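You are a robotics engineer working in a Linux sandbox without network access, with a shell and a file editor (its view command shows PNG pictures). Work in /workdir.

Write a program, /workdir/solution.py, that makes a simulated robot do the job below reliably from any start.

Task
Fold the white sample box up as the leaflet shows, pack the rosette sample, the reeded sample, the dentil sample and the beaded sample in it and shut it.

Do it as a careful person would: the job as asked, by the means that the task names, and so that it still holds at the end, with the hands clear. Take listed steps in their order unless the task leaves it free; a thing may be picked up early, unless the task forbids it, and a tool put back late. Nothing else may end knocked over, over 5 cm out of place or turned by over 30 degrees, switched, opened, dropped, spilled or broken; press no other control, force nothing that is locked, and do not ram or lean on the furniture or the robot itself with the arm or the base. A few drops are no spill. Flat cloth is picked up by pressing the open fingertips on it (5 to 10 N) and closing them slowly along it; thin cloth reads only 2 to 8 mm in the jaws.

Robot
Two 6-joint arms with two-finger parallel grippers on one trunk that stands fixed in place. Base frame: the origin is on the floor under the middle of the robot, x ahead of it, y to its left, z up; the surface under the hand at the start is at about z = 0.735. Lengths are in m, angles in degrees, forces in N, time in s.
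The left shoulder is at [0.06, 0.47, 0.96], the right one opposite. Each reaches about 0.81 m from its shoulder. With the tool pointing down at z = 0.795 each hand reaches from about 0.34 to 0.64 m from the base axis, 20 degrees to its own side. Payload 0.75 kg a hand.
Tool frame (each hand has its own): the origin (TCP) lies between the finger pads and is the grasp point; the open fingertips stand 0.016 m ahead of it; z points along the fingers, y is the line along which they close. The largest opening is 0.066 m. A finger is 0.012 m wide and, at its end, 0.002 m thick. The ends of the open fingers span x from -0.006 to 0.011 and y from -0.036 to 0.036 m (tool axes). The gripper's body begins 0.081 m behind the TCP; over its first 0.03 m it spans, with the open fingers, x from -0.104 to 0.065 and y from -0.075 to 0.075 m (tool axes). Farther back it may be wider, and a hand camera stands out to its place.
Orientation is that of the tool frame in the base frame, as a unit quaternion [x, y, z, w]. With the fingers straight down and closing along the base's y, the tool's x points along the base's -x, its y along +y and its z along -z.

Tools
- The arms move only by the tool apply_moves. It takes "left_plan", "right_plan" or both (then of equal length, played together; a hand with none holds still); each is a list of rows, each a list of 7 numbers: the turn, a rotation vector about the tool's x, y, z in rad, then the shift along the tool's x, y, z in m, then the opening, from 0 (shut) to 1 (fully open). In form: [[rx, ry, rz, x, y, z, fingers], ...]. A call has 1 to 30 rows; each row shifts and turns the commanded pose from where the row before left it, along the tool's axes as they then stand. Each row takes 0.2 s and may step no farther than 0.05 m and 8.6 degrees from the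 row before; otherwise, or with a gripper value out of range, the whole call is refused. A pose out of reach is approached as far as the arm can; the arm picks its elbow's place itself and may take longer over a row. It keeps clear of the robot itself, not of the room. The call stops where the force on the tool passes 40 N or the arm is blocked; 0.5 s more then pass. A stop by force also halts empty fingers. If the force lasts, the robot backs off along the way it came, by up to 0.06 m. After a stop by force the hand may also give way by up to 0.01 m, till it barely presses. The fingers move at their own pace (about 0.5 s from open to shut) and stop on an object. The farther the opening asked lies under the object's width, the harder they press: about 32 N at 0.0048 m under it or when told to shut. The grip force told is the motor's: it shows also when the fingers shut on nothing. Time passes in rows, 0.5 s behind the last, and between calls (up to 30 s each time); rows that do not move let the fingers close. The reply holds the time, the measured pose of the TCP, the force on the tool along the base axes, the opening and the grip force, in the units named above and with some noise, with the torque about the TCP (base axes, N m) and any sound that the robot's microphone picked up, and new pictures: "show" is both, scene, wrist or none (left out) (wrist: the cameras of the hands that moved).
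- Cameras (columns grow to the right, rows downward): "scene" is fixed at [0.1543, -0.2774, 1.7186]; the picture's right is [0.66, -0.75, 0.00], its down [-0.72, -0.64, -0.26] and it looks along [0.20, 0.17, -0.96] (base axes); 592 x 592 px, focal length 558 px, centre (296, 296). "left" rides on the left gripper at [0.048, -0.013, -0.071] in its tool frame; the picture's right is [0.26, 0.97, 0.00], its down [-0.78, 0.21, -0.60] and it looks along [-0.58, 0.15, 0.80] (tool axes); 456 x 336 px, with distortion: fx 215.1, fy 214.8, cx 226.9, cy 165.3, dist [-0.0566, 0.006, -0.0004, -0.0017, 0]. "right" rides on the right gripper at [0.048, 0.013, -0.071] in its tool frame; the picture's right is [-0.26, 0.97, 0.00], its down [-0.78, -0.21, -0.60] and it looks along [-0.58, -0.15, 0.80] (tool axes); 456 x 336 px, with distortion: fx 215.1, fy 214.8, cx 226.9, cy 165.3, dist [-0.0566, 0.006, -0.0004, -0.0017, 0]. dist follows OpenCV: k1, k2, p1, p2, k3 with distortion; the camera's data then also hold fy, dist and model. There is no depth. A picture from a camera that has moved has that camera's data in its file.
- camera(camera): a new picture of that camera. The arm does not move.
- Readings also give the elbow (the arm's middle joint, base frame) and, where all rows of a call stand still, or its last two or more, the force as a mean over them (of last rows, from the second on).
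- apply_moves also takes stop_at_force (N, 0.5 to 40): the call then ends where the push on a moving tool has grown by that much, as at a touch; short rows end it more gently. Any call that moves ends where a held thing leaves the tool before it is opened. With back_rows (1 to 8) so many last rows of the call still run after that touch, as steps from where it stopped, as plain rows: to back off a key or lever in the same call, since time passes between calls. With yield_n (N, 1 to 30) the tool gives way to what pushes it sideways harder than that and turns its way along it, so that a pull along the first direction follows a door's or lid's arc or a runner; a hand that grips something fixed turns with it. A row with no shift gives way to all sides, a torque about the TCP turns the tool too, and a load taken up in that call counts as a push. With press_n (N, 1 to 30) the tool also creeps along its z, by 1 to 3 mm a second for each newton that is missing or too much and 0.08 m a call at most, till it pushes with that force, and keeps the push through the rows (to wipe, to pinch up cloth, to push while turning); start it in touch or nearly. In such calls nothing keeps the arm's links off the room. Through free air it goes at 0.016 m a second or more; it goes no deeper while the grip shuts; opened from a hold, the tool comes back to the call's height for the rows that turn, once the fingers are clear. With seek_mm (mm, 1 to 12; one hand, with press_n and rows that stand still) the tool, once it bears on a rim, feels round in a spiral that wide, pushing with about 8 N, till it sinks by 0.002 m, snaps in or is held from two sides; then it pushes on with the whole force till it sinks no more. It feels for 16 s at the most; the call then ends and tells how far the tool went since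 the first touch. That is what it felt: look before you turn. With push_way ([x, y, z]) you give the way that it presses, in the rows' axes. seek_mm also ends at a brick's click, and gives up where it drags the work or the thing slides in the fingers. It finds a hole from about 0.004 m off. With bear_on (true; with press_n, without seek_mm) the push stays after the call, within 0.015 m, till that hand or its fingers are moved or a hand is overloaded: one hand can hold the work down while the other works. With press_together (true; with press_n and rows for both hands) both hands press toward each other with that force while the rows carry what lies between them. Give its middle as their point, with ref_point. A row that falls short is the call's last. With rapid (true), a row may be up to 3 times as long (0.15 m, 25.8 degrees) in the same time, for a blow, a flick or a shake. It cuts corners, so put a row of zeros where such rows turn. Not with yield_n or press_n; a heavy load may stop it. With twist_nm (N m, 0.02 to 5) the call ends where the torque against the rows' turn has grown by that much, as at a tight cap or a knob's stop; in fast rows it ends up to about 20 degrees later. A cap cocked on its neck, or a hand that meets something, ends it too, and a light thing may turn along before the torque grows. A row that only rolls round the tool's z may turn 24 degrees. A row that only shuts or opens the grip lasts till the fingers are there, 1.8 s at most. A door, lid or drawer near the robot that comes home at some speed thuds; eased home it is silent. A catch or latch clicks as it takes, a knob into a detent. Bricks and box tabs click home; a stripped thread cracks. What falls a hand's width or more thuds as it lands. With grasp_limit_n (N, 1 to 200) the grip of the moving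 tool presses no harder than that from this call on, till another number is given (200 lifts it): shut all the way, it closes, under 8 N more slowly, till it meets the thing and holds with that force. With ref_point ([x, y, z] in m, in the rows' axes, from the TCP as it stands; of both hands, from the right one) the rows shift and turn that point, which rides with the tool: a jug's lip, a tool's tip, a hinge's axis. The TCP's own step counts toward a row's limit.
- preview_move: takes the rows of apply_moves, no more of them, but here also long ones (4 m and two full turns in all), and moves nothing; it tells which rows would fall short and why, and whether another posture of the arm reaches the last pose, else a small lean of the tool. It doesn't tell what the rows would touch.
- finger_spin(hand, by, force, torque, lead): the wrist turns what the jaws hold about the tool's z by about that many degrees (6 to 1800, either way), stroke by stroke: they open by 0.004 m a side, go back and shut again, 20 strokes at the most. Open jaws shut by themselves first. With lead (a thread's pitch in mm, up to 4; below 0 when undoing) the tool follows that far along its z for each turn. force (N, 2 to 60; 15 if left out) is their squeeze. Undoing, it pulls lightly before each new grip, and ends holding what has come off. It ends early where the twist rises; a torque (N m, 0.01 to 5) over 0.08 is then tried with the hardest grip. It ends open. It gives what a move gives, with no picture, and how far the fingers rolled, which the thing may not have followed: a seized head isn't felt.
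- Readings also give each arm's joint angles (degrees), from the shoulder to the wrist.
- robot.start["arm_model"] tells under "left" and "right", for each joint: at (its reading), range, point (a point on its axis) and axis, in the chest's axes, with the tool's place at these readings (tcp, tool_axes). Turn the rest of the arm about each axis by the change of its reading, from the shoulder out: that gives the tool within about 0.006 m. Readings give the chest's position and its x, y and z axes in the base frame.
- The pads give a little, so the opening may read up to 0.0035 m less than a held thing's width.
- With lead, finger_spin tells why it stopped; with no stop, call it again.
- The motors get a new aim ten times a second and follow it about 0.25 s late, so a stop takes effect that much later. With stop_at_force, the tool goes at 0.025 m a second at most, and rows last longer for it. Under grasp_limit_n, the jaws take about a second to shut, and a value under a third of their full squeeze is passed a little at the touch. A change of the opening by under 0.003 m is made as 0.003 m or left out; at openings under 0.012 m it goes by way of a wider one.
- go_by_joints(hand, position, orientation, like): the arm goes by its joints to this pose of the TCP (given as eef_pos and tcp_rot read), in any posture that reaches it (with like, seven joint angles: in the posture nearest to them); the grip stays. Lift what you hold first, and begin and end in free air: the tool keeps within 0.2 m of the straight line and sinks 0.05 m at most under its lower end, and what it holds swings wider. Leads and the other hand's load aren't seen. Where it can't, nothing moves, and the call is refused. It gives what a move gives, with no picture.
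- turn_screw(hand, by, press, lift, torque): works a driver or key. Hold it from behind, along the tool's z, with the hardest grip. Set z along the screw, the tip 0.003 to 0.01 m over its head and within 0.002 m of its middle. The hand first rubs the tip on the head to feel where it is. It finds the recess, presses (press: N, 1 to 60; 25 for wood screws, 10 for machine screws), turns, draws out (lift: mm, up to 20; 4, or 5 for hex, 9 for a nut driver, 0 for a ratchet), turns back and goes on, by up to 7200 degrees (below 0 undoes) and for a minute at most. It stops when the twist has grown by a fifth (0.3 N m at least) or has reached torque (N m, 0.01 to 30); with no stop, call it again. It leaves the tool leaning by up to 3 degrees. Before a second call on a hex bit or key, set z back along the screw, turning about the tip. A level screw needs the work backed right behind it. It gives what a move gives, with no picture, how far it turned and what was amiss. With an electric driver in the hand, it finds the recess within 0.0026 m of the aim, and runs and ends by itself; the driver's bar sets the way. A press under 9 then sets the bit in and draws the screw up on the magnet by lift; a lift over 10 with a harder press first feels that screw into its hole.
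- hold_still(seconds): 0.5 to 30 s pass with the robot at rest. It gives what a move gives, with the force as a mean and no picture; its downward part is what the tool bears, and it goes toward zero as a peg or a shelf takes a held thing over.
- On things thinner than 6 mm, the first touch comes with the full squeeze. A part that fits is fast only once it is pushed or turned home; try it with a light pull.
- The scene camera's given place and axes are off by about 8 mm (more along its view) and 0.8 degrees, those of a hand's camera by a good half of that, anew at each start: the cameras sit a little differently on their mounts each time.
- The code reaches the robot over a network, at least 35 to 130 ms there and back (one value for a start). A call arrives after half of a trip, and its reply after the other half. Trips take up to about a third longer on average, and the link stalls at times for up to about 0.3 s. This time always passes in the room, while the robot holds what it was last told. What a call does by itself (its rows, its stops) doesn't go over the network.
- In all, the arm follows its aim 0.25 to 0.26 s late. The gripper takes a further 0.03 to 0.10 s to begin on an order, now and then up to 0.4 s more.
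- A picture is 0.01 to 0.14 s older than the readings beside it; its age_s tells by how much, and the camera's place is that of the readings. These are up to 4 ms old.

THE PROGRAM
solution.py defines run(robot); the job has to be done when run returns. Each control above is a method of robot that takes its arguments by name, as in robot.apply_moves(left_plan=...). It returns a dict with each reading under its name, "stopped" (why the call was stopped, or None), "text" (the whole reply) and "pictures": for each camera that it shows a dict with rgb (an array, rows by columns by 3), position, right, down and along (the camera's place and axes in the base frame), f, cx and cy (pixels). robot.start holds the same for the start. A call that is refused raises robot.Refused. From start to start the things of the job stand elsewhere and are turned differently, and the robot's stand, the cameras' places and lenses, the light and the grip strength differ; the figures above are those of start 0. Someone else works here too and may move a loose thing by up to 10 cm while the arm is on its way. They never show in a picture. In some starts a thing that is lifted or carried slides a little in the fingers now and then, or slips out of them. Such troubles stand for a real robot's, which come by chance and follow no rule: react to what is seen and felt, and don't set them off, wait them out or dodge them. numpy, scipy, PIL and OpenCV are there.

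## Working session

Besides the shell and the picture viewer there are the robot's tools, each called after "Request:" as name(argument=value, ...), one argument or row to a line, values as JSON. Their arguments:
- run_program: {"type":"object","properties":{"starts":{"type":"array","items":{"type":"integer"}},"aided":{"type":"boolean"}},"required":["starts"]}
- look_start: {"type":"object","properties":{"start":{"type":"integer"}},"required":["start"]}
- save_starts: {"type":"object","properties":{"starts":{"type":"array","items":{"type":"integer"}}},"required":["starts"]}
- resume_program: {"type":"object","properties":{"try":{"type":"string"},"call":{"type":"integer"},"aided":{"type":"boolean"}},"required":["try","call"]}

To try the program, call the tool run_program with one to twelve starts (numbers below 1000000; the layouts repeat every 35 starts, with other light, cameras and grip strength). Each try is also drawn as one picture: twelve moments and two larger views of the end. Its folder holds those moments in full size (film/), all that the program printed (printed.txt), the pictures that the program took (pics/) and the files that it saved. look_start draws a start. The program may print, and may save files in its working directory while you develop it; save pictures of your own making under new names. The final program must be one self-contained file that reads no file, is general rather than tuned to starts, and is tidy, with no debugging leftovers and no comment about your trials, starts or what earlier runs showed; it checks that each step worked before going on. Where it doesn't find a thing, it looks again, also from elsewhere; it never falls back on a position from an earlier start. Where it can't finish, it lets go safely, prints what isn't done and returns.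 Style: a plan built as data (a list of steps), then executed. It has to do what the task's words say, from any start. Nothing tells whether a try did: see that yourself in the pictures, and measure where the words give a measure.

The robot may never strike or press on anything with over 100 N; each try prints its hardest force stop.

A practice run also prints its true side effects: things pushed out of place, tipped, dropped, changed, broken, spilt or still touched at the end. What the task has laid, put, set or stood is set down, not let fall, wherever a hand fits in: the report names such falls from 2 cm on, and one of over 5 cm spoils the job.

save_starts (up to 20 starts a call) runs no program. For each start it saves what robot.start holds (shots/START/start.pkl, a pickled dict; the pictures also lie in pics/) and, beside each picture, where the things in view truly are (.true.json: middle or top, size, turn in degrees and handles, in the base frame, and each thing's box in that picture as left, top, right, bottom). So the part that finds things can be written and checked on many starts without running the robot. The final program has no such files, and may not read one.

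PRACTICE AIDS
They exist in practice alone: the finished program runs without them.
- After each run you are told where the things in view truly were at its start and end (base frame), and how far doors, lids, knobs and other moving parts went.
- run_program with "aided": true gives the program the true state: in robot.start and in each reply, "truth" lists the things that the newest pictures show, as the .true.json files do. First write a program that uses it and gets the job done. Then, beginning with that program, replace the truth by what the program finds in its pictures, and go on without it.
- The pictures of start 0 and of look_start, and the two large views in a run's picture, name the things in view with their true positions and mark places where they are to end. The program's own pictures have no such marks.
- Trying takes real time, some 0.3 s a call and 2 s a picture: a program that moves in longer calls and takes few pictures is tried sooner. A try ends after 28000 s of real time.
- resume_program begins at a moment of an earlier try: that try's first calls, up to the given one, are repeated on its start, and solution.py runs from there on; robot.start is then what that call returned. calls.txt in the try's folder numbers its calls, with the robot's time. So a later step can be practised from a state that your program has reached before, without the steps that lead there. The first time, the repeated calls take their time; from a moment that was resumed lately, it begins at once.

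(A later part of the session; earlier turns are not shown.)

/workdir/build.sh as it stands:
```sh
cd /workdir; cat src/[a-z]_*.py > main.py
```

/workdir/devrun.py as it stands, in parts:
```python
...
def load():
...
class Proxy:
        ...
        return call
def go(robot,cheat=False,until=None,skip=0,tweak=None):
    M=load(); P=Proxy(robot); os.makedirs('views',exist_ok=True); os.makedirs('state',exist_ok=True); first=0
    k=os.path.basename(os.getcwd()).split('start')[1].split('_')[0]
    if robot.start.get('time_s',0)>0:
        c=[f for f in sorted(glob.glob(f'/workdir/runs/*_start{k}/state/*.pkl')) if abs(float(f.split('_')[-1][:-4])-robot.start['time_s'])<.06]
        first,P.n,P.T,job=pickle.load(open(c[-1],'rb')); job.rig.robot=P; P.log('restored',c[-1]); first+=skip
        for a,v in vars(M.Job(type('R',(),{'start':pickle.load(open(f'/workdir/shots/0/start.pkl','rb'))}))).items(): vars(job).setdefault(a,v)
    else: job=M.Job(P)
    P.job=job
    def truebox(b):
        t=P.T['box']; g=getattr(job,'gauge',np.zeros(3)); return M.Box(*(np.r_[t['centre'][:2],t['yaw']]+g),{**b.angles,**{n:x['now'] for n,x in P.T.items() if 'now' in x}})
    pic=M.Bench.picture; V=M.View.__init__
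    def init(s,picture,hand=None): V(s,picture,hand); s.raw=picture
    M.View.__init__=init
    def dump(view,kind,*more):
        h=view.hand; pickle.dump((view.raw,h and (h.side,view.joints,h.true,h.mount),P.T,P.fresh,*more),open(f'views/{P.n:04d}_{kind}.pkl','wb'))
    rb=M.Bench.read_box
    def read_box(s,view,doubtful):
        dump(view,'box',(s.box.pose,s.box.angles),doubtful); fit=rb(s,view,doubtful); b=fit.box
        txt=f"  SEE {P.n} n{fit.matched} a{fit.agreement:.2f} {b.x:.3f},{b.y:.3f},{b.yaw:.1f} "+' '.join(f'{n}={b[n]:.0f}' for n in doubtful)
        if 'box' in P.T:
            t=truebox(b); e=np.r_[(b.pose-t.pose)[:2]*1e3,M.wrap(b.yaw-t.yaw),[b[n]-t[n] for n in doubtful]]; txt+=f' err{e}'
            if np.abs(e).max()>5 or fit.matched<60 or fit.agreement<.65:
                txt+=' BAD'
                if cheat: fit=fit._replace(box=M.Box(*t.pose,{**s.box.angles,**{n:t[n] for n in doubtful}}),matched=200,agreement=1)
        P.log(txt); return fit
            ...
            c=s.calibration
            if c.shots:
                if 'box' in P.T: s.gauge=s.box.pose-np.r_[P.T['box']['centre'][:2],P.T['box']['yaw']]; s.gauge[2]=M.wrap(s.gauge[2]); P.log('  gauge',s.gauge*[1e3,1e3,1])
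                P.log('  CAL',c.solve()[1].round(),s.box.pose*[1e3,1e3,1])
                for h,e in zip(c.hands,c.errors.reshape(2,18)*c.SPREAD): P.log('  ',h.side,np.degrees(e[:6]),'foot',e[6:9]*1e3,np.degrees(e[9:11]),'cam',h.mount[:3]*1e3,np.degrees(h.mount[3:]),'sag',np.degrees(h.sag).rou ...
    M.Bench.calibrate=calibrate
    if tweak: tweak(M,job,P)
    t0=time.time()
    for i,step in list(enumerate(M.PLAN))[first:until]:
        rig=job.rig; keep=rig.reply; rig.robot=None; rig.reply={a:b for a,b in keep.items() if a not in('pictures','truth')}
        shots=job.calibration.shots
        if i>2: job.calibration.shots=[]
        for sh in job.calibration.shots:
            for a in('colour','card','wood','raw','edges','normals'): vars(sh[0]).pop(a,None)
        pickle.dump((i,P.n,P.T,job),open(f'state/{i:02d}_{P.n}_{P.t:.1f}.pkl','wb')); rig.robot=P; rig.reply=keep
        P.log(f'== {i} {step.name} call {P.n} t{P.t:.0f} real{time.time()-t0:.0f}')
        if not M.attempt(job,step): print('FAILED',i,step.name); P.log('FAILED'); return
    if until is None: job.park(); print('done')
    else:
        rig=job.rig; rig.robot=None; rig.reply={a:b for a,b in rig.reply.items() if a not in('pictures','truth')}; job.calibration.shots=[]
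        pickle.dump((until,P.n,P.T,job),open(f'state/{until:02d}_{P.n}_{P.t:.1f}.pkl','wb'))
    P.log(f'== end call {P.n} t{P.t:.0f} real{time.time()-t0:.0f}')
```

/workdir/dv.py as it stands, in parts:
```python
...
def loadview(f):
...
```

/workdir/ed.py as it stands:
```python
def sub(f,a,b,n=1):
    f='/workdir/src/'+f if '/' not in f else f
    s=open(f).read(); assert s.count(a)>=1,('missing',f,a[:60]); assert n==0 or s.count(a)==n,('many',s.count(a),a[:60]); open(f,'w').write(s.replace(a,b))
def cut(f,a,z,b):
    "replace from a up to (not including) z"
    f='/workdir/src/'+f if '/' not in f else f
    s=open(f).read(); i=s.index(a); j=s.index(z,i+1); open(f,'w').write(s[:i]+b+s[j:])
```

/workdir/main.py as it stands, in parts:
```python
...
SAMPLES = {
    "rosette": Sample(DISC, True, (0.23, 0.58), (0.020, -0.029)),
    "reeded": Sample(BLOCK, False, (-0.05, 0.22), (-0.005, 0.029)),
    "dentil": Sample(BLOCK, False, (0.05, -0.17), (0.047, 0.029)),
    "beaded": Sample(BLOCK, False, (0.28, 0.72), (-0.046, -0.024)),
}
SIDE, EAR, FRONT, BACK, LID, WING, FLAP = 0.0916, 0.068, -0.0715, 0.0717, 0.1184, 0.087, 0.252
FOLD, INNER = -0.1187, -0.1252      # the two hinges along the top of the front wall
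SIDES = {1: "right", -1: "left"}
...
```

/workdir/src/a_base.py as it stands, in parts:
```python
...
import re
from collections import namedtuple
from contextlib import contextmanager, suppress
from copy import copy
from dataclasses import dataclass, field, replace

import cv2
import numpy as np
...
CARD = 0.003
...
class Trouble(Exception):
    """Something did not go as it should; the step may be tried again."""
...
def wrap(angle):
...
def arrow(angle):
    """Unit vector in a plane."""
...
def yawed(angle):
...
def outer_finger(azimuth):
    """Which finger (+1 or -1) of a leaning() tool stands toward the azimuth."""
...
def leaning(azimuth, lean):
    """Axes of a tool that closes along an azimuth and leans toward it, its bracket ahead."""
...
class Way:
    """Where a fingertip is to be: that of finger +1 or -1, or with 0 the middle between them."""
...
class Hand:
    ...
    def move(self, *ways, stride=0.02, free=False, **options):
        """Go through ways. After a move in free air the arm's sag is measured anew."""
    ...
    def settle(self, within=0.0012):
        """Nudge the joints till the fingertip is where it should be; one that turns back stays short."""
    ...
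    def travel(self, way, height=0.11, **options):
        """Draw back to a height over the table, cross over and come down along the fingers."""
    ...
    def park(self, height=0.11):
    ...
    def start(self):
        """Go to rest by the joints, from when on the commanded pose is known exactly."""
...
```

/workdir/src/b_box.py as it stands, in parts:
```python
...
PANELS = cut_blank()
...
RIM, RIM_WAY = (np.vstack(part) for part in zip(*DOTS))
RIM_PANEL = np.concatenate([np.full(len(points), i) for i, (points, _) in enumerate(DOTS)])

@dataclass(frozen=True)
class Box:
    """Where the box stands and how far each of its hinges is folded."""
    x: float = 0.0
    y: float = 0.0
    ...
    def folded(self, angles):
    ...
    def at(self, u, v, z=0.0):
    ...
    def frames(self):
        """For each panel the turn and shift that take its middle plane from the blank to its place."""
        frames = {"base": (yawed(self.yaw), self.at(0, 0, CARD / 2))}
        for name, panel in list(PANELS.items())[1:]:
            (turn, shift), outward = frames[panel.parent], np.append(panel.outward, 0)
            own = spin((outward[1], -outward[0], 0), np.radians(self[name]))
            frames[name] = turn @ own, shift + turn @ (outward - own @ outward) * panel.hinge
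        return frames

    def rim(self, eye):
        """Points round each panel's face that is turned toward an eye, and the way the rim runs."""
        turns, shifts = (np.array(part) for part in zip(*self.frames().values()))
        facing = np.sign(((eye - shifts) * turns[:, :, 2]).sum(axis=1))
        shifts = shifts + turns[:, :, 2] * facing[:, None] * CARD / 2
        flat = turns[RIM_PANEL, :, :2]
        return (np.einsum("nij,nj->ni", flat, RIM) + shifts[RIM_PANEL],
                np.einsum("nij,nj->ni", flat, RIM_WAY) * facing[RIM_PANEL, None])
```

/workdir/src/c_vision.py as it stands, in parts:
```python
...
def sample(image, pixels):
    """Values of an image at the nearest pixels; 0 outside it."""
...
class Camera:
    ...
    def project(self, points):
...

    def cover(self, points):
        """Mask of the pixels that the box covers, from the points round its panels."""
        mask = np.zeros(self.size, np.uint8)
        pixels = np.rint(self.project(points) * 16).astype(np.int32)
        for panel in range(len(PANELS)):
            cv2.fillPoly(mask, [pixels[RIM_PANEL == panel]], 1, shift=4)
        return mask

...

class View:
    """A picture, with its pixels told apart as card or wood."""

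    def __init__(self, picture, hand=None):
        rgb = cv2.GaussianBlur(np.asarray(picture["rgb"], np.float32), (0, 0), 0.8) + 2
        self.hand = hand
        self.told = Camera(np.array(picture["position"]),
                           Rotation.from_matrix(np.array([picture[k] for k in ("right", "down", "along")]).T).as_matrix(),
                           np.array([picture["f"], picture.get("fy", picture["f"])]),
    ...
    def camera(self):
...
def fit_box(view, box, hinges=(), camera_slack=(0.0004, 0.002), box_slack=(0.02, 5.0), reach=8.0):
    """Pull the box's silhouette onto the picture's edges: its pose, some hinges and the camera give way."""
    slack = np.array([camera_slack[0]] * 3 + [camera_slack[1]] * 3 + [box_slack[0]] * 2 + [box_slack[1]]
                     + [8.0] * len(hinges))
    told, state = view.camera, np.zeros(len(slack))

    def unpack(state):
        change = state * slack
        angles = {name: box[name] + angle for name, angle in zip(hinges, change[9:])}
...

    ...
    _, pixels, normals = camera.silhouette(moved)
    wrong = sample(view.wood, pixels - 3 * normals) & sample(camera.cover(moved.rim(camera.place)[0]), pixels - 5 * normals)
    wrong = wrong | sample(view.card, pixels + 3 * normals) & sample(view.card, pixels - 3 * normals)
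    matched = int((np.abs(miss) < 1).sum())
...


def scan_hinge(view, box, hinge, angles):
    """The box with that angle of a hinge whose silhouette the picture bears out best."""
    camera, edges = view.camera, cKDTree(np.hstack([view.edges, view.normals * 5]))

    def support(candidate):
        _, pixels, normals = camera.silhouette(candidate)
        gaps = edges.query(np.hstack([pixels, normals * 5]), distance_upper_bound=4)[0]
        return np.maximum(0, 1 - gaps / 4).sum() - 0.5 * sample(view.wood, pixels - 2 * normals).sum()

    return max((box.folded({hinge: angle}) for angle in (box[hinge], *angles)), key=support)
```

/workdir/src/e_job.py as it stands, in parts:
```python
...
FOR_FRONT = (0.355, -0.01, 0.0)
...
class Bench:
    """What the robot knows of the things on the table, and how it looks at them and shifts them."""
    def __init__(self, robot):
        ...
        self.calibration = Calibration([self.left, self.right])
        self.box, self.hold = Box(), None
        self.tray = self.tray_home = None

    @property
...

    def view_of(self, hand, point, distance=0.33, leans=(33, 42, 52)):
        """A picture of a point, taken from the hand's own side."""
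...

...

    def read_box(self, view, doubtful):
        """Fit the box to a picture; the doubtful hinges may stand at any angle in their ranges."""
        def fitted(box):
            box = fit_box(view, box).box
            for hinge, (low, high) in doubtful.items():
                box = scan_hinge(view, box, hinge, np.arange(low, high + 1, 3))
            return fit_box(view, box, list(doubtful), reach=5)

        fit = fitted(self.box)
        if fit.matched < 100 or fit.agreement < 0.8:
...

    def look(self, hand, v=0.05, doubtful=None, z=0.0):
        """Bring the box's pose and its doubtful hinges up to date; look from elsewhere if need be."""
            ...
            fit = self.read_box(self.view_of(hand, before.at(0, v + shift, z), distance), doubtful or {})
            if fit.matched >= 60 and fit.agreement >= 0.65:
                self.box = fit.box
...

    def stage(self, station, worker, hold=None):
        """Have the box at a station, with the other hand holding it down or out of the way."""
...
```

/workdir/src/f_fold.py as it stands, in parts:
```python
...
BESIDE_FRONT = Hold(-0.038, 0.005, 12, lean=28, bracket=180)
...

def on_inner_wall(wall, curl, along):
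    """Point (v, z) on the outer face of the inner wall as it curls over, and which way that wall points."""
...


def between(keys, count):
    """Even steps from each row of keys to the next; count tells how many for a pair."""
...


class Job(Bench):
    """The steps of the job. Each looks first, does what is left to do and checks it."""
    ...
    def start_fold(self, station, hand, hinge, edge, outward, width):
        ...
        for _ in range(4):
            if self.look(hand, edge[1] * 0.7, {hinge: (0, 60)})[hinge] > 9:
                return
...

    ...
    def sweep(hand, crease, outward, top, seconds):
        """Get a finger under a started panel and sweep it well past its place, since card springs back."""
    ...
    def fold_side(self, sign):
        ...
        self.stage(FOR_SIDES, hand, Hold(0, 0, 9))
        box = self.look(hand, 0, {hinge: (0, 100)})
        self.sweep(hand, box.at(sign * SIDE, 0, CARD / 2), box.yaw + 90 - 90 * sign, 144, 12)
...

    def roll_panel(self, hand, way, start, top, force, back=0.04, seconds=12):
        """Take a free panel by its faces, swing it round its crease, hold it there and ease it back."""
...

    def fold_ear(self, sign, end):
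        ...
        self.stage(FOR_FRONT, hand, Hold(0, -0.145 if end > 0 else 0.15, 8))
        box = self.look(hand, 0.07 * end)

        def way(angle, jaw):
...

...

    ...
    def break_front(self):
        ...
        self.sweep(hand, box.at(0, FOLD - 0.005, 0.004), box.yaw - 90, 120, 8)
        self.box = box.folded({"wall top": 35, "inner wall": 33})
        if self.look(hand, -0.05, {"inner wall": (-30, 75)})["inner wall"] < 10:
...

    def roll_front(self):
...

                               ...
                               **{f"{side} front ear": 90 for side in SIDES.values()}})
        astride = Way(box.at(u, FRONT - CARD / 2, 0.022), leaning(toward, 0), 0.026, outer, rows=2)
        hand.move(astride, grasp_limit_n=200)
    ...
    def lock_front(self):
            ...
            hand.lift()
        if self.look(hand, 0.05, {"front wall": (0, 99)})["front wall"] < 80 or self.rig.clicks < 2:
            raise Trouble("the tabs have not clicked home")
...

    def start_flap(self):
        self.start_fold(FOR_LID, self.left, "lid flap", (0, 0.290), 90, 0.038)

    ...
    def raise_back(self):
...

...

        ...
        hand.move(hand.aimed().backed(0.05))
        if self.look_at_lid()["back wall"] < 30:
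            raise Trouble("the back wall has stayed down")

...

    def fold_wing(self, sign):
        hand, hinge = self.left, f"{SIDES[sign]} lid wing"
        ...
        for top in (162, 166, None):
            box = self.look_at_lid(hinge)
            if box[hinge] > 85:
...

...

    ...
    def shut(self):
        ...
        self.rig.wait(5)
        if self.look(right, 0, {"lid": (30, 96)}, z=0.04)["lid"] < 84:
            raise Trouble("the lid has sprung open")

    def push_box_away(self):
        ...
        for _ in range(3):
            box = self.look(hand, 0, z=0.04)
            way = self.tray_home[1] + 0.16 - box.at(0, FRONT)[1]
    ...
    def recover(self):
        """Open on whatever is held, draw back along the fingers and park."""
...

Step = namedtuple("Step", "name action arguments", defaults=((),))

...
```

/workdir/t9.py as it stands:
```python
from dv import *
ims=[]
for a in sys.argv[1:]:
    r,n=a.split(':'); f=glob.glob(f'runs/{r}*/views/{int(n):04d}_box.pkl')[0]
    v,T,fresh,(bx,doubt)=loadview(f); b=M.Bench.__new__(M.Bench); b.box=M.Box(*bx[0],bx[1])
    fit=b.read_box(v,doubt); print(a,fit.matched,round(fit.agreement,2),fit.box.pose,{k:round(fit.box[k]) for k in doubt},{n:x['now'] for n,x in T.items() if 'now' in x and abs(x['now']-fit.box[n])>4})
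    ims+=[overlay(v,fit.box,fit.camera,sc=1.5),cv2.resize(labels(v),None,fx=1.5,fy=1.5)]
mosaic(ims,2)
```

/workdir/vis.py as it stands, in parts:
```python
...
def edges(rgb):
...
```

View /tmp/t.png

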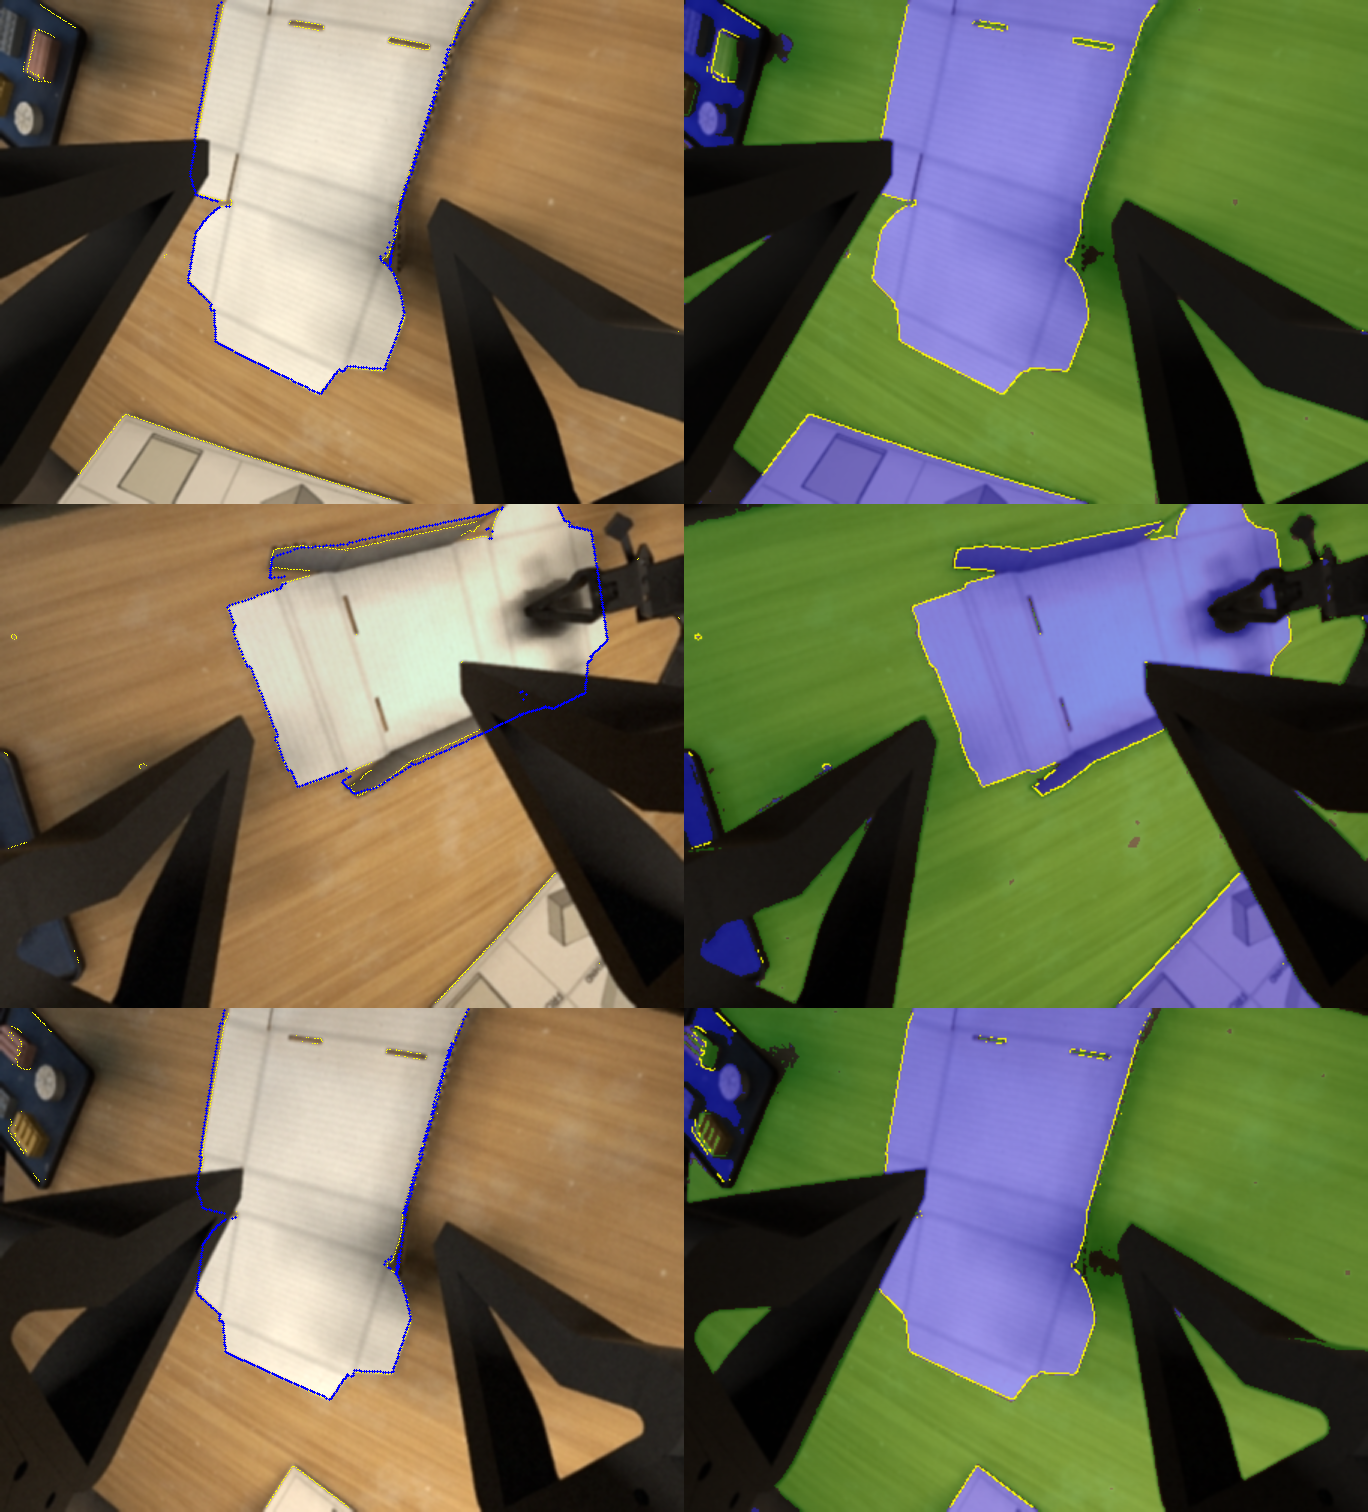

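```bash
cd /workdir
python3 - <<'EOF'
from ed import *
# box: curl as one angle, dim faces
sub('b_box.py','''        frames = {"base": (yawed(self.yaw), self.at(0, 0, CARD / 2))}
''','''        frames = {"base": (yawed(self.yaw), self.at(0, 0, CARD / 2))}
        top = share_of_top(self["inner wall"])
        bent = self.folded({"wall top": top, "inner wall": self["inner wall"] - top})
''')
sub('b_box.py','np.radians(self[name]))','np.radians(bent[name]))')
sub('b_box.py','''@dataclass(frozen=True)
class Box:
    """Where the box stands and how far each of its hinges is folded."""
''','''def share_of_top(curl):
    """The two creases along the front wall's top bend together; this much of it falls to the first."""
    return np.interp(curl, [18, 120, 180], [0, 45, 90])


@dataclass(frozen=True)
class Box:
    """Where the box stands and how far each hinge is folded; the inner wall's angle is to the front wall."""
''')
cut('b_box.py','    def rim(self, eye):','        flat = turns','''    def rim(self, eye):
        """Points round each panel's face that is turned toward an eye, the way the rim runs, and the
        panels that show an outer face which no light from above reaches."""
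        turns, shifts = (np.array(part) for part in zip(*self.frames().values()))
        facing = np.sign(((eye - shifts) * turns[:, :, 2]).sum(axis=1))
        shifts = shifts + turns[:, :, 2] * facing[:, None] * CARD / 2
''')
sub('b_box.py','''RIM_WAY) * facing[RIM_PANEL, None])''','''RIM_WAY) * facing[RIM_PANEL, None],
                (facing < 0) & (turns[:, 2, 2] > -0.3))''')
cut('c_vision.py','    def cover(self, points):','class View:','''    def cover(self, pixels, panels):
        """Mask of what some panels cover, from the pixels round all of them."""
        mask = np.zeros(self.size, np.uint8)
        for panel in panels:
            cv2.fillPoly(mask, [np.rint(pixels[RIM_PANEL == panel] * 16).astype(np.int32)], 1, shift=4)
        return mask

    def silhouette(self, box):
        """Which rim points stand against the background, their pixels and their outward normals.
        Unlit faces take the table's colour, so their outline is left out."""
        points, ways, unlit = box.rim(self.place)
        pixels = self.project(points)
        along = self.project(points + ways * 0.001) - pixels
        normals = along[:, ::-1] * [-1, 1] / (np.linalg.norm(along, axis=1, keepdims=True) + 1e-9)
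        free, dark = 1 - self.cover(pixels, range(len(PANELS))), self.cover(pixels, np.nonzero(unlit)[0])
        clear = sample(free, pixels + 2 * normals) & sample(free, pixels + 4 * normals)
        chosen = np.nonzero(clear & ~unlit[RIM_PANEL] & ~sample(dark, pixels - normals))[0]
        return chosen, pixels[chosen], normals[chosen]


''')
sub('c_vision.py','''    wrong = sample(view.wood, pixels - 3 * normals) & sample(camera.cover(moved.rim(camera.place)[0]), pixels - 5 * normals)
''','''    covered = camera.cover(camera.project(moved.rim(camera.place)[0]), range(len(PANELS)))
    wrong = sample(view.wood, pixels - 3 * normals) & sample(covered, pixels - 5 * normals)
''')
cut('c_vision.py','def scan_hinge(','    camera, edges = view','''def scan_hinges(view, box, ranges, stride):
    """The box with those angles of some hinges whose silhouette the picture bears out best."""
''')
sub('c_vision.py','''    return max((box.folded({hinge: angle}) for angle in (box[hinge], *angles)), key=support)''','''    grid = product(*(np.arange(low, high + 1, stride) for low, high in ranges.values()))
    return max([box, *(box.folded(dict(zip(ranges, angles))) for angles in grid)], key=support)''')
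sub('a_base.py','from dataclasses import dataclass, field, replace\n','from dataclasses import dataclass, field, replace\nfrom itertools import product\n')
sub('e_job.py','''            for hinge, (low, high) in doubtful.items():
                box = scan_hinge(view, box, hinge, np.arange(low, high + 1, 3))
''','''            hinges = list(doubtful.items())
            if len(hinges) > 1:
                box = scan_hinges(view, box, dict(hinges[:2]), 6)
            for hinge in hinges:
                box = scan_hinges(view, box, dict([hinge]), 3)
''')
sub('devrun.py','''{**b.angles,**{n:x['now'] for n,x in P.T.items() if 'now' in x}})''','''{**b.angles,**{n:x['now']+(P.T.get('wall top',{'now':0})['now'] if n=='inner wall' else 0) for n,x in P.T.items() if 'now' in x}})''') if 0 else None
sub('./devrun.py','''{**b.angles,**{n:x['now'] for n,x in P.T.items() if 'now' in x}})''','''{**b.angles,**{n:x['now']+(P.T.get('wall top',{'now':0})['now'] if n=='inner wall' else 0) for n,x in P.T.items() if 'now' in x}})''')
EOF
sh build.sh
cat > t10.py <<'EOF'
"offline box reading over saved views"
from dv import *
import re
for run in sys.argv[1].split(','):
  for d in sorted(glob.glob(f'runs/{run}*')):
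    log=open(d+'/log.txt').read(); g=re.findall(r'gauge \[(.*)\]',log); g=np.array(g[-1].split(),float)*[1e-3,1e-3,1] if g else pickle.load(open(sorted(glob.glob(d+'/state/*'))[0],'rb'))[3].gauge
    lo,hi=map(int,sys.argv[2].split('-')) if sys.argv[2:] else (0,9999)
    for f in sorted(glob.glob(d+'/views/*_box.pkl')):
        n=int(f.split('/')[-1][:4])
        if not lo<=n<=hi: continue
        v,T,fresh,(bx,doubt)=loadview(f); b=M.Bench.__new__(M.Bench); a=dict(bx[1]); a['inner wall']=a.get('inner wall',0)+a.pop('wall top',0)
        t=truebox(T); t=t.folded({'inner wall':t['inner wall']+t['wall top']})
        if 'inner wall' in doubt: doubt['inner wall']=(0,180)
        b.box=M.Box(*bx[0],a); t0=time.time(); fit=b.read_box(v,doubt); e=fit.box.pose-t.pose-g; e[2]=M.wrap(e[2])
        e=np.r_[e*[1e3,1e3,1],[fit.box[k]-t[k] for k in doubt]]
        if np.abs(e).max()>float(sys.argv[3] if sys.argv[3:] else 2) or fit.agreement<.8: print(d[5:],n,v.hand.side[0],fit.matched,round(fit.agreement,2),e.round(1),list(doubt),round(time.time()-t0,1))
EOF
python3 t10.py 038 200-420
```

```text
038_start3 229 l 332 0.88 [-0.7 -1.8 -0.5 -2.6] ['left side'] 0.3
038_start3 256 r 304 0.84 [-0.5  2.2 -1.  -2.1] ['right side'] 0.3
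038_start3 262 l 249 0.97 [-1.3 -2.1 -0.4] [] 0.2
038_start6 224 l 245 0.99 [ 0.1 -0.7 -0.3 13.7] ['left side'] 0.3
038_start6 230 l 267 0.97 [ 0.5 -6.2  1.1] [] 0.3
038_start6 249 r 314 0.83 [ 1.6 -1.9  0.4 -6.4] ['right side'] 0.4
038_start6 255 l 246 0.83 [ 0.3 -5.5  1.1] [] 0.3
038_start6 269 l 252 0.77 [ 0.1 -0.7 -0.2] [] 0.6
038_start6 275 r 212 0.7 [ 1.2 -0.4 -0.2] [] 0.6
038_start6 290 r 220 0.71 [ 0.8 -0.5 -0.2] [] 0.6
038_start6 304 r 205 0.67 [0.1 0.  0. ] [] 0.8
038_start6 307 r 263 0.79 [-0.5 -0.4 -0. ] [] 0.8
038_start6 313 l 257 0.79 [ 0.3 -1.   0.1] [] 0.8
038_start6 325 l 252 0.79 [ 0.2 -0.6  0.2] [] 0.7
038_start6 338 r 235 0.71 [ 0.8  0.  -0. ] [] 0.5
038_start6 341 r 223 0.8 [ 1.4 -0.5 -0.  -0.2] ['inner wall'] 0.8
038_start6 359 l 267 0.8 [ 0.4 -0.3  0.2] [] 0.5
038_start6 367 r 206 0.73 [ 1.3 -0.3  0.3] [] 0.5
038_start6 384 r 200 0.71 [ 1.9 -2.1  0.3 -0.4] ['inner wall'] 0.7
038_start6 397 r 176 0.71 [1.1 0.5 0.3] [] 0.9
038_start6 418 l 197 0.68 [-0.  -0.3  0.1] [] 0.9
038_start8 274 l 268 0.99 [ 0.2  0.3 -0.7 -2.5] ['left side'] 0.3
038_start8 301 r 173 0.78 [-0.  -0.4 -0.6 -0.9] ['right side'] 0.7
038_start8 392 r 258 0.98 [ 1.  -0.5 -0.7  2.1] ['inner wall'] 0.4
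038_start8 404 r 260 0.97 [ 0.6 -2.1 -0.6  1.7] ['inner wall'] 0.4
```

```bash
cd /workdir && python3 t9.py 038_start6:249 038_start6:304 && python3 - <<'EOF'
import cv2
im=cv2.imread('/tmp/t.png'); cv2.imwrite('/tmp/t.png',im)
EOF
```

```text
038_start6:249 314 0.83 [  0.328  -0.02  -87.645] {'right side': 81} {'right side': 87.6, 'right back ear': -13.9, 'left side': 88.3, 'right front ear': -13.8, 'left back ear': -16.7, 'left front ear': -16.7}
038_start6:304 205 0.67 [ 0.353 -0.007  0.03 ] {} {'right side': 87.8, 'right back ear': -13.8, 'left side': 88.6, 'left back ear': -16.6}
```

View /tmp/t.png

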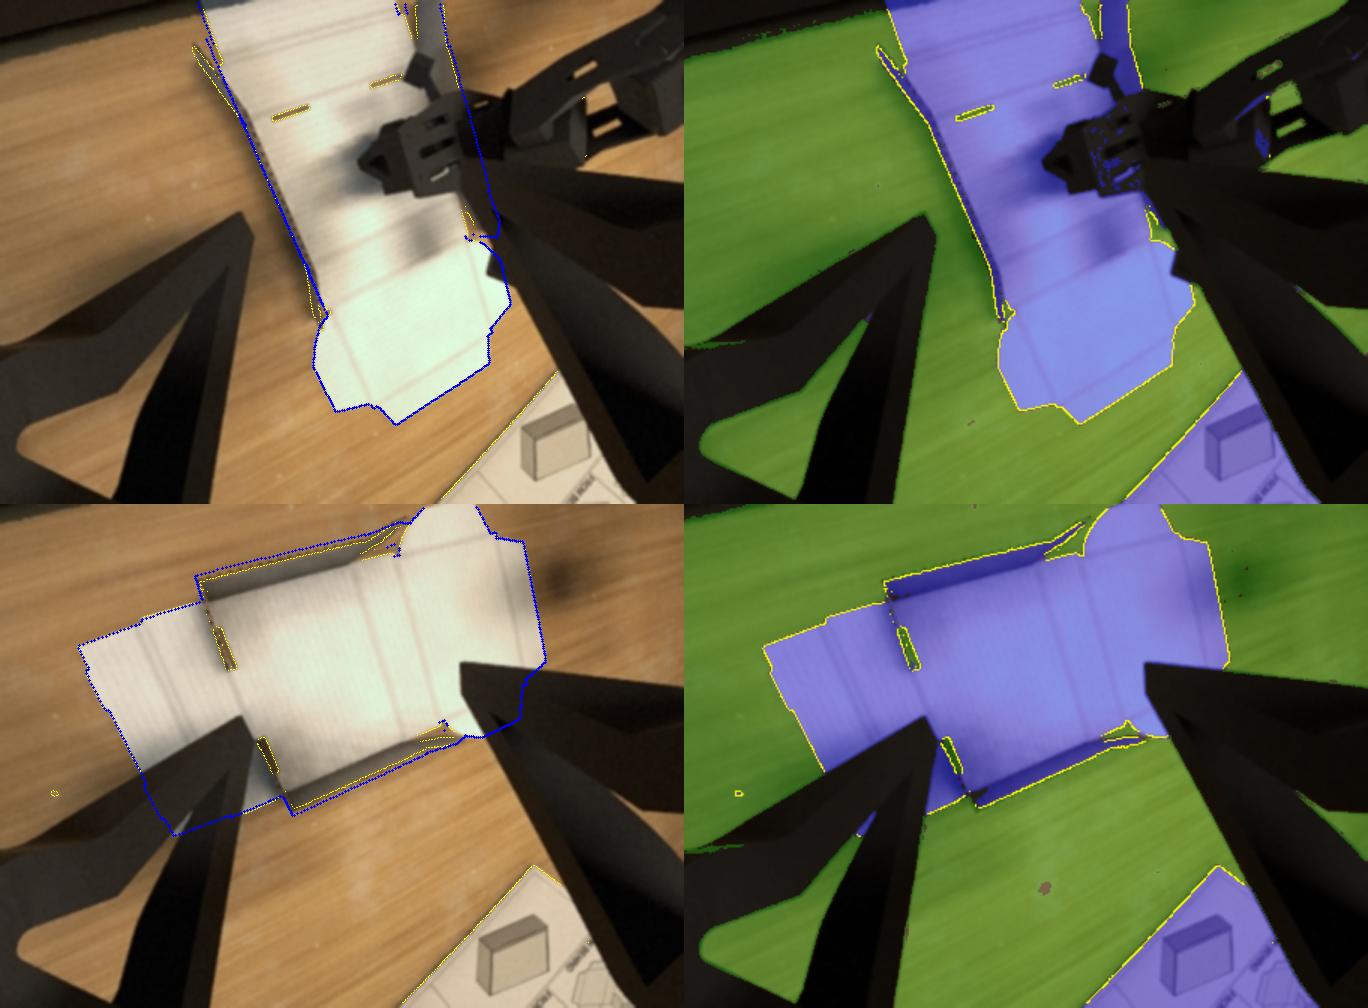

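```bash
cd /workdir && python3 - <<'EOF'
from ed import *
s=open('src/b_box.py').read(); i=s.index('    def rim(self, eye):')
open('src/b_box.py','w').write(s[:i]+'''    def rim(self, eye):
        """Points round each panel as an eye sees it, the way that the rim runs there, and which panels
        show an outer face that no light from above reaches."""
        turns, shifts = (np.array(part) for part in zip(*self.frames().values()))
        facing = np.sign(((eye - shifts) * turns[:, :, 2]).sum(axis=1))
        normals = turns[:, :, 2] * facing[:, None]
        points, ways = (np.einsum("nij,nj->ni", turns[RIM_PANEL, :, :2], flat) for flat in (RIM, RIM_WAY))
        points, ways = points + shifts[RIM_PANEL], ways * facing[RIM_PANEL, None]
        outward = np.cross(ways, normals[RIM_PANEL])
        lit_edge = (outward[:, 2] > 0.5) & ((outward * (eye - points)).sum(axis=1) > 0)
        points = points + normals[RIM_PANEL] * np.where(lit_edge, -CARD / 2, CARD / 2)[:, None]
        return points, ways, (facing < 0) & (normals[:, 2] < 0.3)
''')
sub('c_vision.py','''+ [8.0] * len(hinges))''','''+ [5.0] * len(hinges))''')
sub('e_job.py','''            return fit_box(view, box, list(doubtful), reach=5)''','''            return fit_box(view, box, list({**box.angles, **doubtful}), reach=6)''')
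sub('e_job.py','leans=(33, 42, 52)','leans=(16, 24, 33, 45)')
EOF
sh build.sh; python3 t10.py 038 200-420
```

```text
038_start3 229 l 198 0.89 [-0.7 -0.1 -0.8 23.5] ['left side'] 0.5
038_start3 256 r 238 0.83 [-0.5  1.2 -0.8 23.4] ['right side'] 0.5
038_start3 388 r 253 0.98 [-0.6  0.5 -0.2  4.2] ['inner wall'] 0.6
038_start6 224 l 246 0.99 [ 0.2 -0.7 -0.2 13.7] ['left side'] 0.5
038_start6 249 r 296 0.98 [ 1.5 -0.3  0.  19.5] ['right side'] 0.4
038_start6 384 r 259 0.98 [ 1.8 -2.1  0.3  3.1] ['inner wall'] 0.5
038_start6 397 r 228 0.98 [ 1.  -2.3  0.3] [] 0.4
038_start6 418 l 282 0.78 [ 0.6 -0.1  0.3] [] 1.1
038_start8 274 l 267 0.93 [ 0.2  0.6 -0.7 21.6] ['left side'] 0.4
038_start8 301 r 202 0.83 [-0.1 -0.5 -0.6 23.1] ['right side'] 0.4
```

```bash
cd /workdir && python3 - <<'EOF'
from ed import *
cut('c_vision.py','    def support(candidate):','    grid = product','''    def support(candidate):
        _, pixels, normals = camera.silhouette(candidate)
        gaps = edges.query(np.hstack([pixels, normals * 5]), distance_upper_bound=4)[0]
        covered, dark = camera.cover(candidate)
        return (np.maximum(0, 1 - gaps / 4).sum()
                + 0.2 * (np.count_nonzero(covered & view.card) - np.count_nonzero(covered & ~dark & view.wood)))

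''')
cut('c_vision.py','    def cover(self, pixels, panels):','class View:','''    def cover(self, box):
        """Masks of what the box covers, and of what its unlit faces do."""
        points, _, unlit = box.rim(self.place)
        pixels, masks = np.rint(self.project(points) * 16).astype(np.int32), np.zeros((2, *self.size), np.uint8)
        for panel, dark in enumerate(unlit):
            for mask in masks[:1 + dark]:
                cv2.fillPoly(mask, [pixels[RIM_PANEL == panel]], 1, shift=4)
        return masks.view(bool)

    def silhouette(self, box):
        """Which rim points stand against the background, their pixels and their outward normals.
        Unlit faces take the table's colour, so their outline is left out."""
        (points, ways, unlit), (covered, dark) = box.rim(self.place), self.cover(box)
        pixels = self.project(points)
        along = self.project(points + ways * 0.001) - pixels
        normals = along[:, ::-1] * [-1, 1] / (np.linalg.norm(along, axis=1, keepdims=True) + 1e-9)
        clear = sample(~covered, pixels + 2 * normals) & sample(~covered, pixels + 4 * normals)
        chosen = np.nonzero(clear & ~unlit[RIM_PANEL] & ~sample(dark, pixels - normals))[0]
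        return chosen, pixels[chosen], normals[chosen]


''')
sub('c_vision.py','''    covered = camera.cover(camera.project(moved.rim(camera.place)[0]), range(len(PANELS)))
    wrong = sample(view.wood, pixels - 3 * normals) & sample(covered, pixels - 5 * normals)
''','''    wrong = sample(view.wood, pixels - 3 * normals) & sample(camera.cover(moved)[0], pixels - 5 * normals)
''')
sub('./t10.py',"        if 'inner wall' in doubt:","""        for k in doubt:
            if 'side' in k and a.get(k,0)>60: a.update({k[:-4]+e+' ear':-10 for e in('front','back')})
        if 'inner wall' in doubt:""")
EOF
sh build.sh; python3 t10.py 038 100-420
```

```text
038_start3 229 l 195 0.89 [-0.6 -0.  -0.8 17.5] ['left side'] 0.4
038_start3 256 r 194 0.97 [-0.6  0.4 -0.7  2.1] ['right side'] 0.4
038_start3 388 r 253 0.98 [-0.6  0.5 -0.2  4.2] ['inner wall'] 0.5
038_start6 186 r 349 0.99 [ 0.4 -0.6  0.2  2.7] ['right side'] 0.5
038_start6 224 l 238 0.99 [ 0.1 -0.8 -0.2 13.7] ['left side'] 0.6
038_start6 249 r 243 0.96 [ 1.5 -0.3  0.  -6.6] ['right side'] 0.5
038_start6 384 r 259 0.98 [ 1.8 -2.1  0.3  3.1] ['inner wall'] 0.5
038_start6 397 r 228 0.98 [ 1.  -2.3  0.3] [] 0.3
038_start6 418 l 282 0.78 [ 0.6 -0.1  0.3] [] 0.8
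038_start8 301 r 186 0.97 [ 0.  -0.7 -0.6  2.1] ['right side'] 0.4
```

```bash
cd /workdir && python3 - <<'EOF'
from ed import *
sub('c_vision.py','''    return max([box, *(box.folded(dict(zip(ranges, angles))) for angles in grid)], key=support)''','''    best = max((box.folded(dict(zip(ranges, angles))) for angles in grid), key=support)
    return best if support(best) > support(box) + 4 else box''')
sub('e_job.py','''        self.box, self.hold = Box(), None
''','''        self.box, self.hold = Box(), None
        self.loose = {}             # the hinges being worked on, and between which angles each may stand
''')
cut('e_job.py','    def read_box(','        fit = fitted(self.box)','''    def read_box(self, view):
        """Fit the box to a picture, trying all angles of the loose hinges."""
        def fitted(box):
            box, loose = fit_box(view, box).box, list(self.loose.items())
            if len(loose) > 1:
                box = scan_hinges(view, box, dict(loose[:2]), 6)
            for hinge in loose:
                box = scan_hinges(view, box, dict([hinge]), 3)
            return fit_box(view, box, list({**box.angles, **self.loose}), reach=6)

''')
cut('e_job.py','    def look(self','            if fit.matched >= 60','''    def look(self, hand, v=0.05, z=0.0):
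        """Bring the box's pose and angles up to date from above it; look from elsewhere if need be."""
        for shift, distance in ((0, 0.33), (0.06, 0.42), (-0.05, 0.36)):
            before = self.box
            fit = self.read_box(self.view_of(hand, before.at(0, v + shift, z) - [0, 0.04 * hand.sign, 0], distance))
''')
f='f_fold.py'
cut(f,'def on_inner_wall','def between','''def on_inner_wall(wall, curl, along, off=0.0):
    """Point (v, z) so far along the inner wall and so far off its middle plane, outward."""
    front = 180 - wall
    return (np.array([FRONT, CARD / 2]) + (FRONT - FOLD) * arrow(front)
            + (FOLD - INNER) * arrow(front - share_of_top(curl))
            + along * arrow(front - curl) + off * arrow(front - curl + 90))


''')
sub(f,"self.look(hand, edge[1] * 0.7, {hinge: (0, 60)})[hinge]","self.look(hand, edge[1] * 0.6)[hinge]")
cut(f,'        box = self.look(hand, 0, {hinge: (0, 100)})','    def roll_panel','''        box = self.look(hand, 0)
        self.box = box.folded({hinge: 86, **{f"{SIDES[sign]} {end} ear": -10 for end in ("front", "back")}})
        self.sweep(hand, box.at(sign * SIDE, 0, CARD / 2), box.yaw + 90 - 90 * sign, 144, 12)
        self.expect(self.look(hand, 0), hinge, 78)

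    @staticmethod
    def expect(box, hinge, least):
        if box[hinge] < least:
            raise Trouble(f"the {hinge} stands at {box[hinge]:.0f} degrees")

''')
sub(f,"box = self.look(hand, 0.07 * end)","box = self.look(hand, 0.07 * end)\n        self.box = box.folded({hinge: 45})")
cut(f,'        self.box = box.folded({"wall top": 35','        astride = ','''        self.box = box.folded({"inner wall": 68})
        self.expect(self.look(hand, -0.05), "inner wall", 45)

    def lift_front(self):
        """Take the inner wall and stand the front wall up by it; that sinks half way back."""
        hand, top = self.right, 86
        self.stage(FOR_FRONT, hand, BESIDE_FRONT)
        box = self.look(hand, -0.05)
        start = box["front wall"]
        if start > 40:
            return

        def way(wall):
            curl = np.interp(wall, [start, top], [box["inner wall"], 42])
            return Way(box.at(0.032, *on_inner_wall(wall, curl, 0.024)), leaning(box.yaw - 90, 90 - wall - curl), rows=1)

        self.roll_panel(hand, way, start, top, 12)
        self.box = box.folded({"front wall": 50, "inner wall": 58})
        self.expect(self.look(hand, -0.05), "front wall", 40)

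    def roll_front(self):
        """One finger rolls the inner wall over the ears while the other pushes the front wall upright."""
        hand, u = self.right, 0.032
        self.stage(FOR_FRONT, hand, BESIDE_FRONT)
        box = self.box
        toward = box.yaw - 90
        outer = outer_finger(toward)

        def way(wall, curl, push=2):
            points = 180 - wall - curl
            tip = on_inner_wall(wall, curl, 0.03, CARD / 2) - 0.002 * arrow(60) * np.clip(points / 90, 0, 1)
            span = tip - [FRONT, CARD / 2] - 0.024 * arrow(180 - wall) - CARD / 2 * arrow(270 - wall)
            lean = np.clip(np.degrees(np.arctan2(span[1], span[0])), 0, 60)
            return Way(box.at(u, *tip), leaning(toward, lean), min(np.linalg.norm(span), 0.056), -outer,
                       box.way(0, *arrow(points - 90)) * push, 1)

        keys = [(45, 35), (60, 90), (88, 105), (90, 135), (90, 160)]
        hand.travel(way(*keys[0], 0), grasp_limit_n=30)
        hand.settle(0.002)
        for part in between(keys, lambda start, end: 12):
            hand.move(*(way(*key) for key in part))
        self.box = box.folded({"front wall": 90, "inner wall": 180, "left front ear": 90, "right front ear": 90})
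''')
cut(f,'        if self.look(hand, 0.05, {"front wall"','    def start_flap','''        self.expect(self.look(hand, -0.02), "front wall", 80)
        if self.rig.clicks < 2:
            raise Trouble("the tabs have not clicked home")
        self.box = self.box.folded({"front wall": 90, "inner wall": 180})

''')
cut(f,'        if self.look_at_lid()["back wall"] < 30','    def fold_wing','''        self.expect(self.look_at_lid(), "back wall", 30)

    def look_at_lid(self):
        return self.look(self.left, 0.07, 0.06)

''')
sub(f,'self.look_at_lid(hinge)','self.look_at_lid()')
sub(f,'''        if self.look(right, 0, {"lid": (30, 96)}, z=0.04)["lid"] < 84:
            raise Trouble("the lid has sprung open")
''','''        self.expect(self.look(right, 0, 0.04), "lid", 84)
''')
sub(f,"self.look(hand, 0, z=0.04)","self.look(hand, 0, 0.04)")
s=open('src/'+f).read(); i=s.index('Step = namedtuple')
open('src/'+f,'w').write(s[:i]+'''# A step names the hinges that it leaves in doubt, and how many steps to go back if it fails.
Step = namedtuple("Step", "name action arguments loose back", defaults=((), {}, 0))
ROLL = {"front wall": (0, 96), "inner wall": (0, 180)}
COVER = {"back wall": (0, 90), "lid flap": (-24, 96)}

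PLAN = [
    Step("find the blank and calibrate the arms", Job.survey),
    Step("draw the tray aside", Job.clear_bench),
    Step("lay the blank between the arms", Job.lay_blank),
    *(Step(f"start the {SIDES[sign]} side", Job.start_side, (sign,), {f"{SIDES[sign]} side": (0, 96)})
      for sign in (-1, 1)),
    *(Step(f"fold up the {SIDES[sign]} side", Job.fold_side, (sign,), {f"{SIDES[sign]} side": (0, 96)})
      for sign in (-1, 1)),
    *(Step(f"fold in the {SIDES[sign]} {name} ear", Job.fold_ear, (sign, end), {f"{SIDES[sign]} {name} ear": (-24, 24)})
      for name, end in (("front", -1), ("back", 1)) for sign in (1, -1)),
    Step("start the front wall", Job.start_front, loose={"inner wall": (0, 96)}),
    Step("loosen the front wall's creases", Job.break_front, loose={"inner wall": (0, 96)}, back=1),
    Step("stand the front wall up", Job.lift_front, loose=ROLL),
    Step("roll the front wall over", Job.roll_front, loose=ROLL, back=1),
    Step("lock the front wall's tabs", Job.lock_front, loose=ROLL, back=2),
    Step("get at the lid's edge", Job.start_flap, loose=COVER),
    Step("raise the back wall", Job.raise_back, loose=COVER, back=1),
    *(Step(f"fold the {SIDES[sign]} wing", Job.fold_wing, (sign,), {**COVER, f"{SIDES[sign]} lid wing": (0, 105)})
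      for sign in (1, -1)),
    Step("fold the lid's flap", Job.fold_flap, loose=COVER),
    *(Step(f"pack the {name} sample", Job.pack, (name,)) for name in SAMPLES),
    Step("shut the box", Job.shut, loose={"back wall": (0, 96), "lid": (0, 96)}),
    Step("make room for the tray", Job.push_box_away),
    Step("put the tray back", Job.return_tray),
]


def attempt(job, step):
    job.loose = step.loose
    try:
        step.action(job, *step.arguments)
        return True
    except (Trouble, job.rig.robot.Refused) as trouble:
        print(f"{step.name}: {trouble}")
        job.recover()
        return False


def run(robot):
    job, number, failures = Job(robot), 0, Counter()
    while number < len(PLAN) and failures[number] < TRIES:
        if attempt(job, PLAN[number]):
            number += 1
        else:
            failures[number] += 1
            number -= PLAN[number].back if failures[number] < TRIES else 0
    job.park()
    if number < len(PLAN):
        print("Not done:", "; ".join(step.name for step in PLAN[number:]))
    else:
        print("The box is folded, packed and shut.")
''')
sub(f,'''ROLL = {"front''','''TRIES = 3
ROLL = {"front''')
sub('a_base.py','from collections import namedtuple','from collections import Counter, namedtuple')
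d='./devrun.py'
sub(d,"""    def read_box(s,view,doubtful):
        dump(view,'box',(s.box.pose,s.box.angles),doubtful); fit=rb(s,view,doubtful); b=fit.box""","""    def read_box(s,view):
        doubtful=s.loose; dump(view,'box',(s.box.pose,s.box.angles),doubtful); fit=rb(s,view); b=fit.box""")
sub(d,"""    for i,step in list(enumerate(M.PLAN))[first:until]:
""","""    i=first; fails=M.Counter()
    while i<(until or len(M.PLAN)):
        step=M.PLAN[i]
""")
sub(d,"""        if not M.attempt(job,step): print('FAILED',i,step.name); P.log('FAILED'); return
""","""        if M.attempt(job,step): i+=1; continue
        fails[i]+=1; P.log('TROUBLE')
        if fails[i]>=tries: print('FAILED',i,step.name); P.log('FAILED'); return
        i-=step.back
""")
sub(d,"skip=0,tweak=None)","skip=0,tweak=None,tries=2)")
sub(d,"""    P.job=job
""","""    P.job=job
    a=job.box.angles
    if 'wall top' in a: a['inner wall']+=a.pop('wall top')
""")
sub('./mock2.py',"def read_box(s,view,doubtful)","def read_box(s,view)")
sub('./t10.py',"fit=b.read_box(v,doubt)","b.loose=doubt; fit=b.read_box(v)")
sub('./t9.py',"fit=b.read_box(v,doubt)","b.loose=doubt; fit=b.read_box(v)")
EOF
sh build.sh; python3 mock2.py 3 | grep -v "{'leaflet': -\?[0-9]*} "
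```

```text
  start the front wall ['right'] {'body-box': 8} ['start_front:1242', 'start_fold:1179', 'pinch_up:1164']
  start the front wall ['right'] {'limit': 5, 'body-box': 8} ['start_front:1242', 'start_fold:1179', 'pinch_up:1166']
  start the front wall ['right'] {'limit': 5, 'body-box': 10} ['start_front:1242', 'start_fold:1179', 'pinch_up:1170']
  loosen the front wall's creases ['right'] {'hands': 11} ['break_front:1249', 'sweep:1198']
  stand the front wall up ['right'] {'hands': -3, 'limit': 1} ['lift_front:1266', 'roll_panel:1220']
  stand the front wall up ['right'] {'hands': -3, 'limit': 1} ['lift_front:1266', 'roll_panel:1223']
  stand the front wall up ['right'] {'hands': 9} ['lift_front:1266', 'roll_panel:1225', 'let_go:1071']
  stand the front wall up ['right'] {'hands': 11} ['lift_front:1266', 'roll_panel:1225', 'let_go:1072']
  roll the front wall over ['right'] {'hands': 9} ['roll_front:1290']
  roll the front wall over ['right'] {'hands': 9, 'body-box': 11} ['roll_front:1290']
  roll the front wall over ['right'] {'hands': 9} ['roll_front:1293']
  roll the front wall over ['right'] {'hands': 4} ['roll_front:1295']
  roll the front wall over ['right'] {'hands': 6} ['roll_front:1296']
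  roll the front wall over ['right'] {'hands': 9} ['roll_front:1300', 'let_go:1071']
  roll the front wall over ['right'] {'hands': 9} ['roll_front:1300', 'let_go:1072']
  fold the right wing ['left'] {'limit': 4} ['roll_panel:1219', 'grip:1054', 'travel:330']
  fold the right wing ['left'] {'body-box': 2} ['fold_wing:1368', 'roll_panel:1220']
  fold the right wing ['left'] {'body-box': 3} ['fold_wing:1368', 'roll_panel:1223']
  shut the box ['left'] {'body-box': 2} ['shut:1455']
  shut the box ['left'] {'body-box': 1} ['shut:1457', 'lower_lid:1439']
  shut the box ['left'] {'body-box': 10} ['shut:1466', 'lower_lid:1439']
3 calls 404 pics 92 t 1103
```

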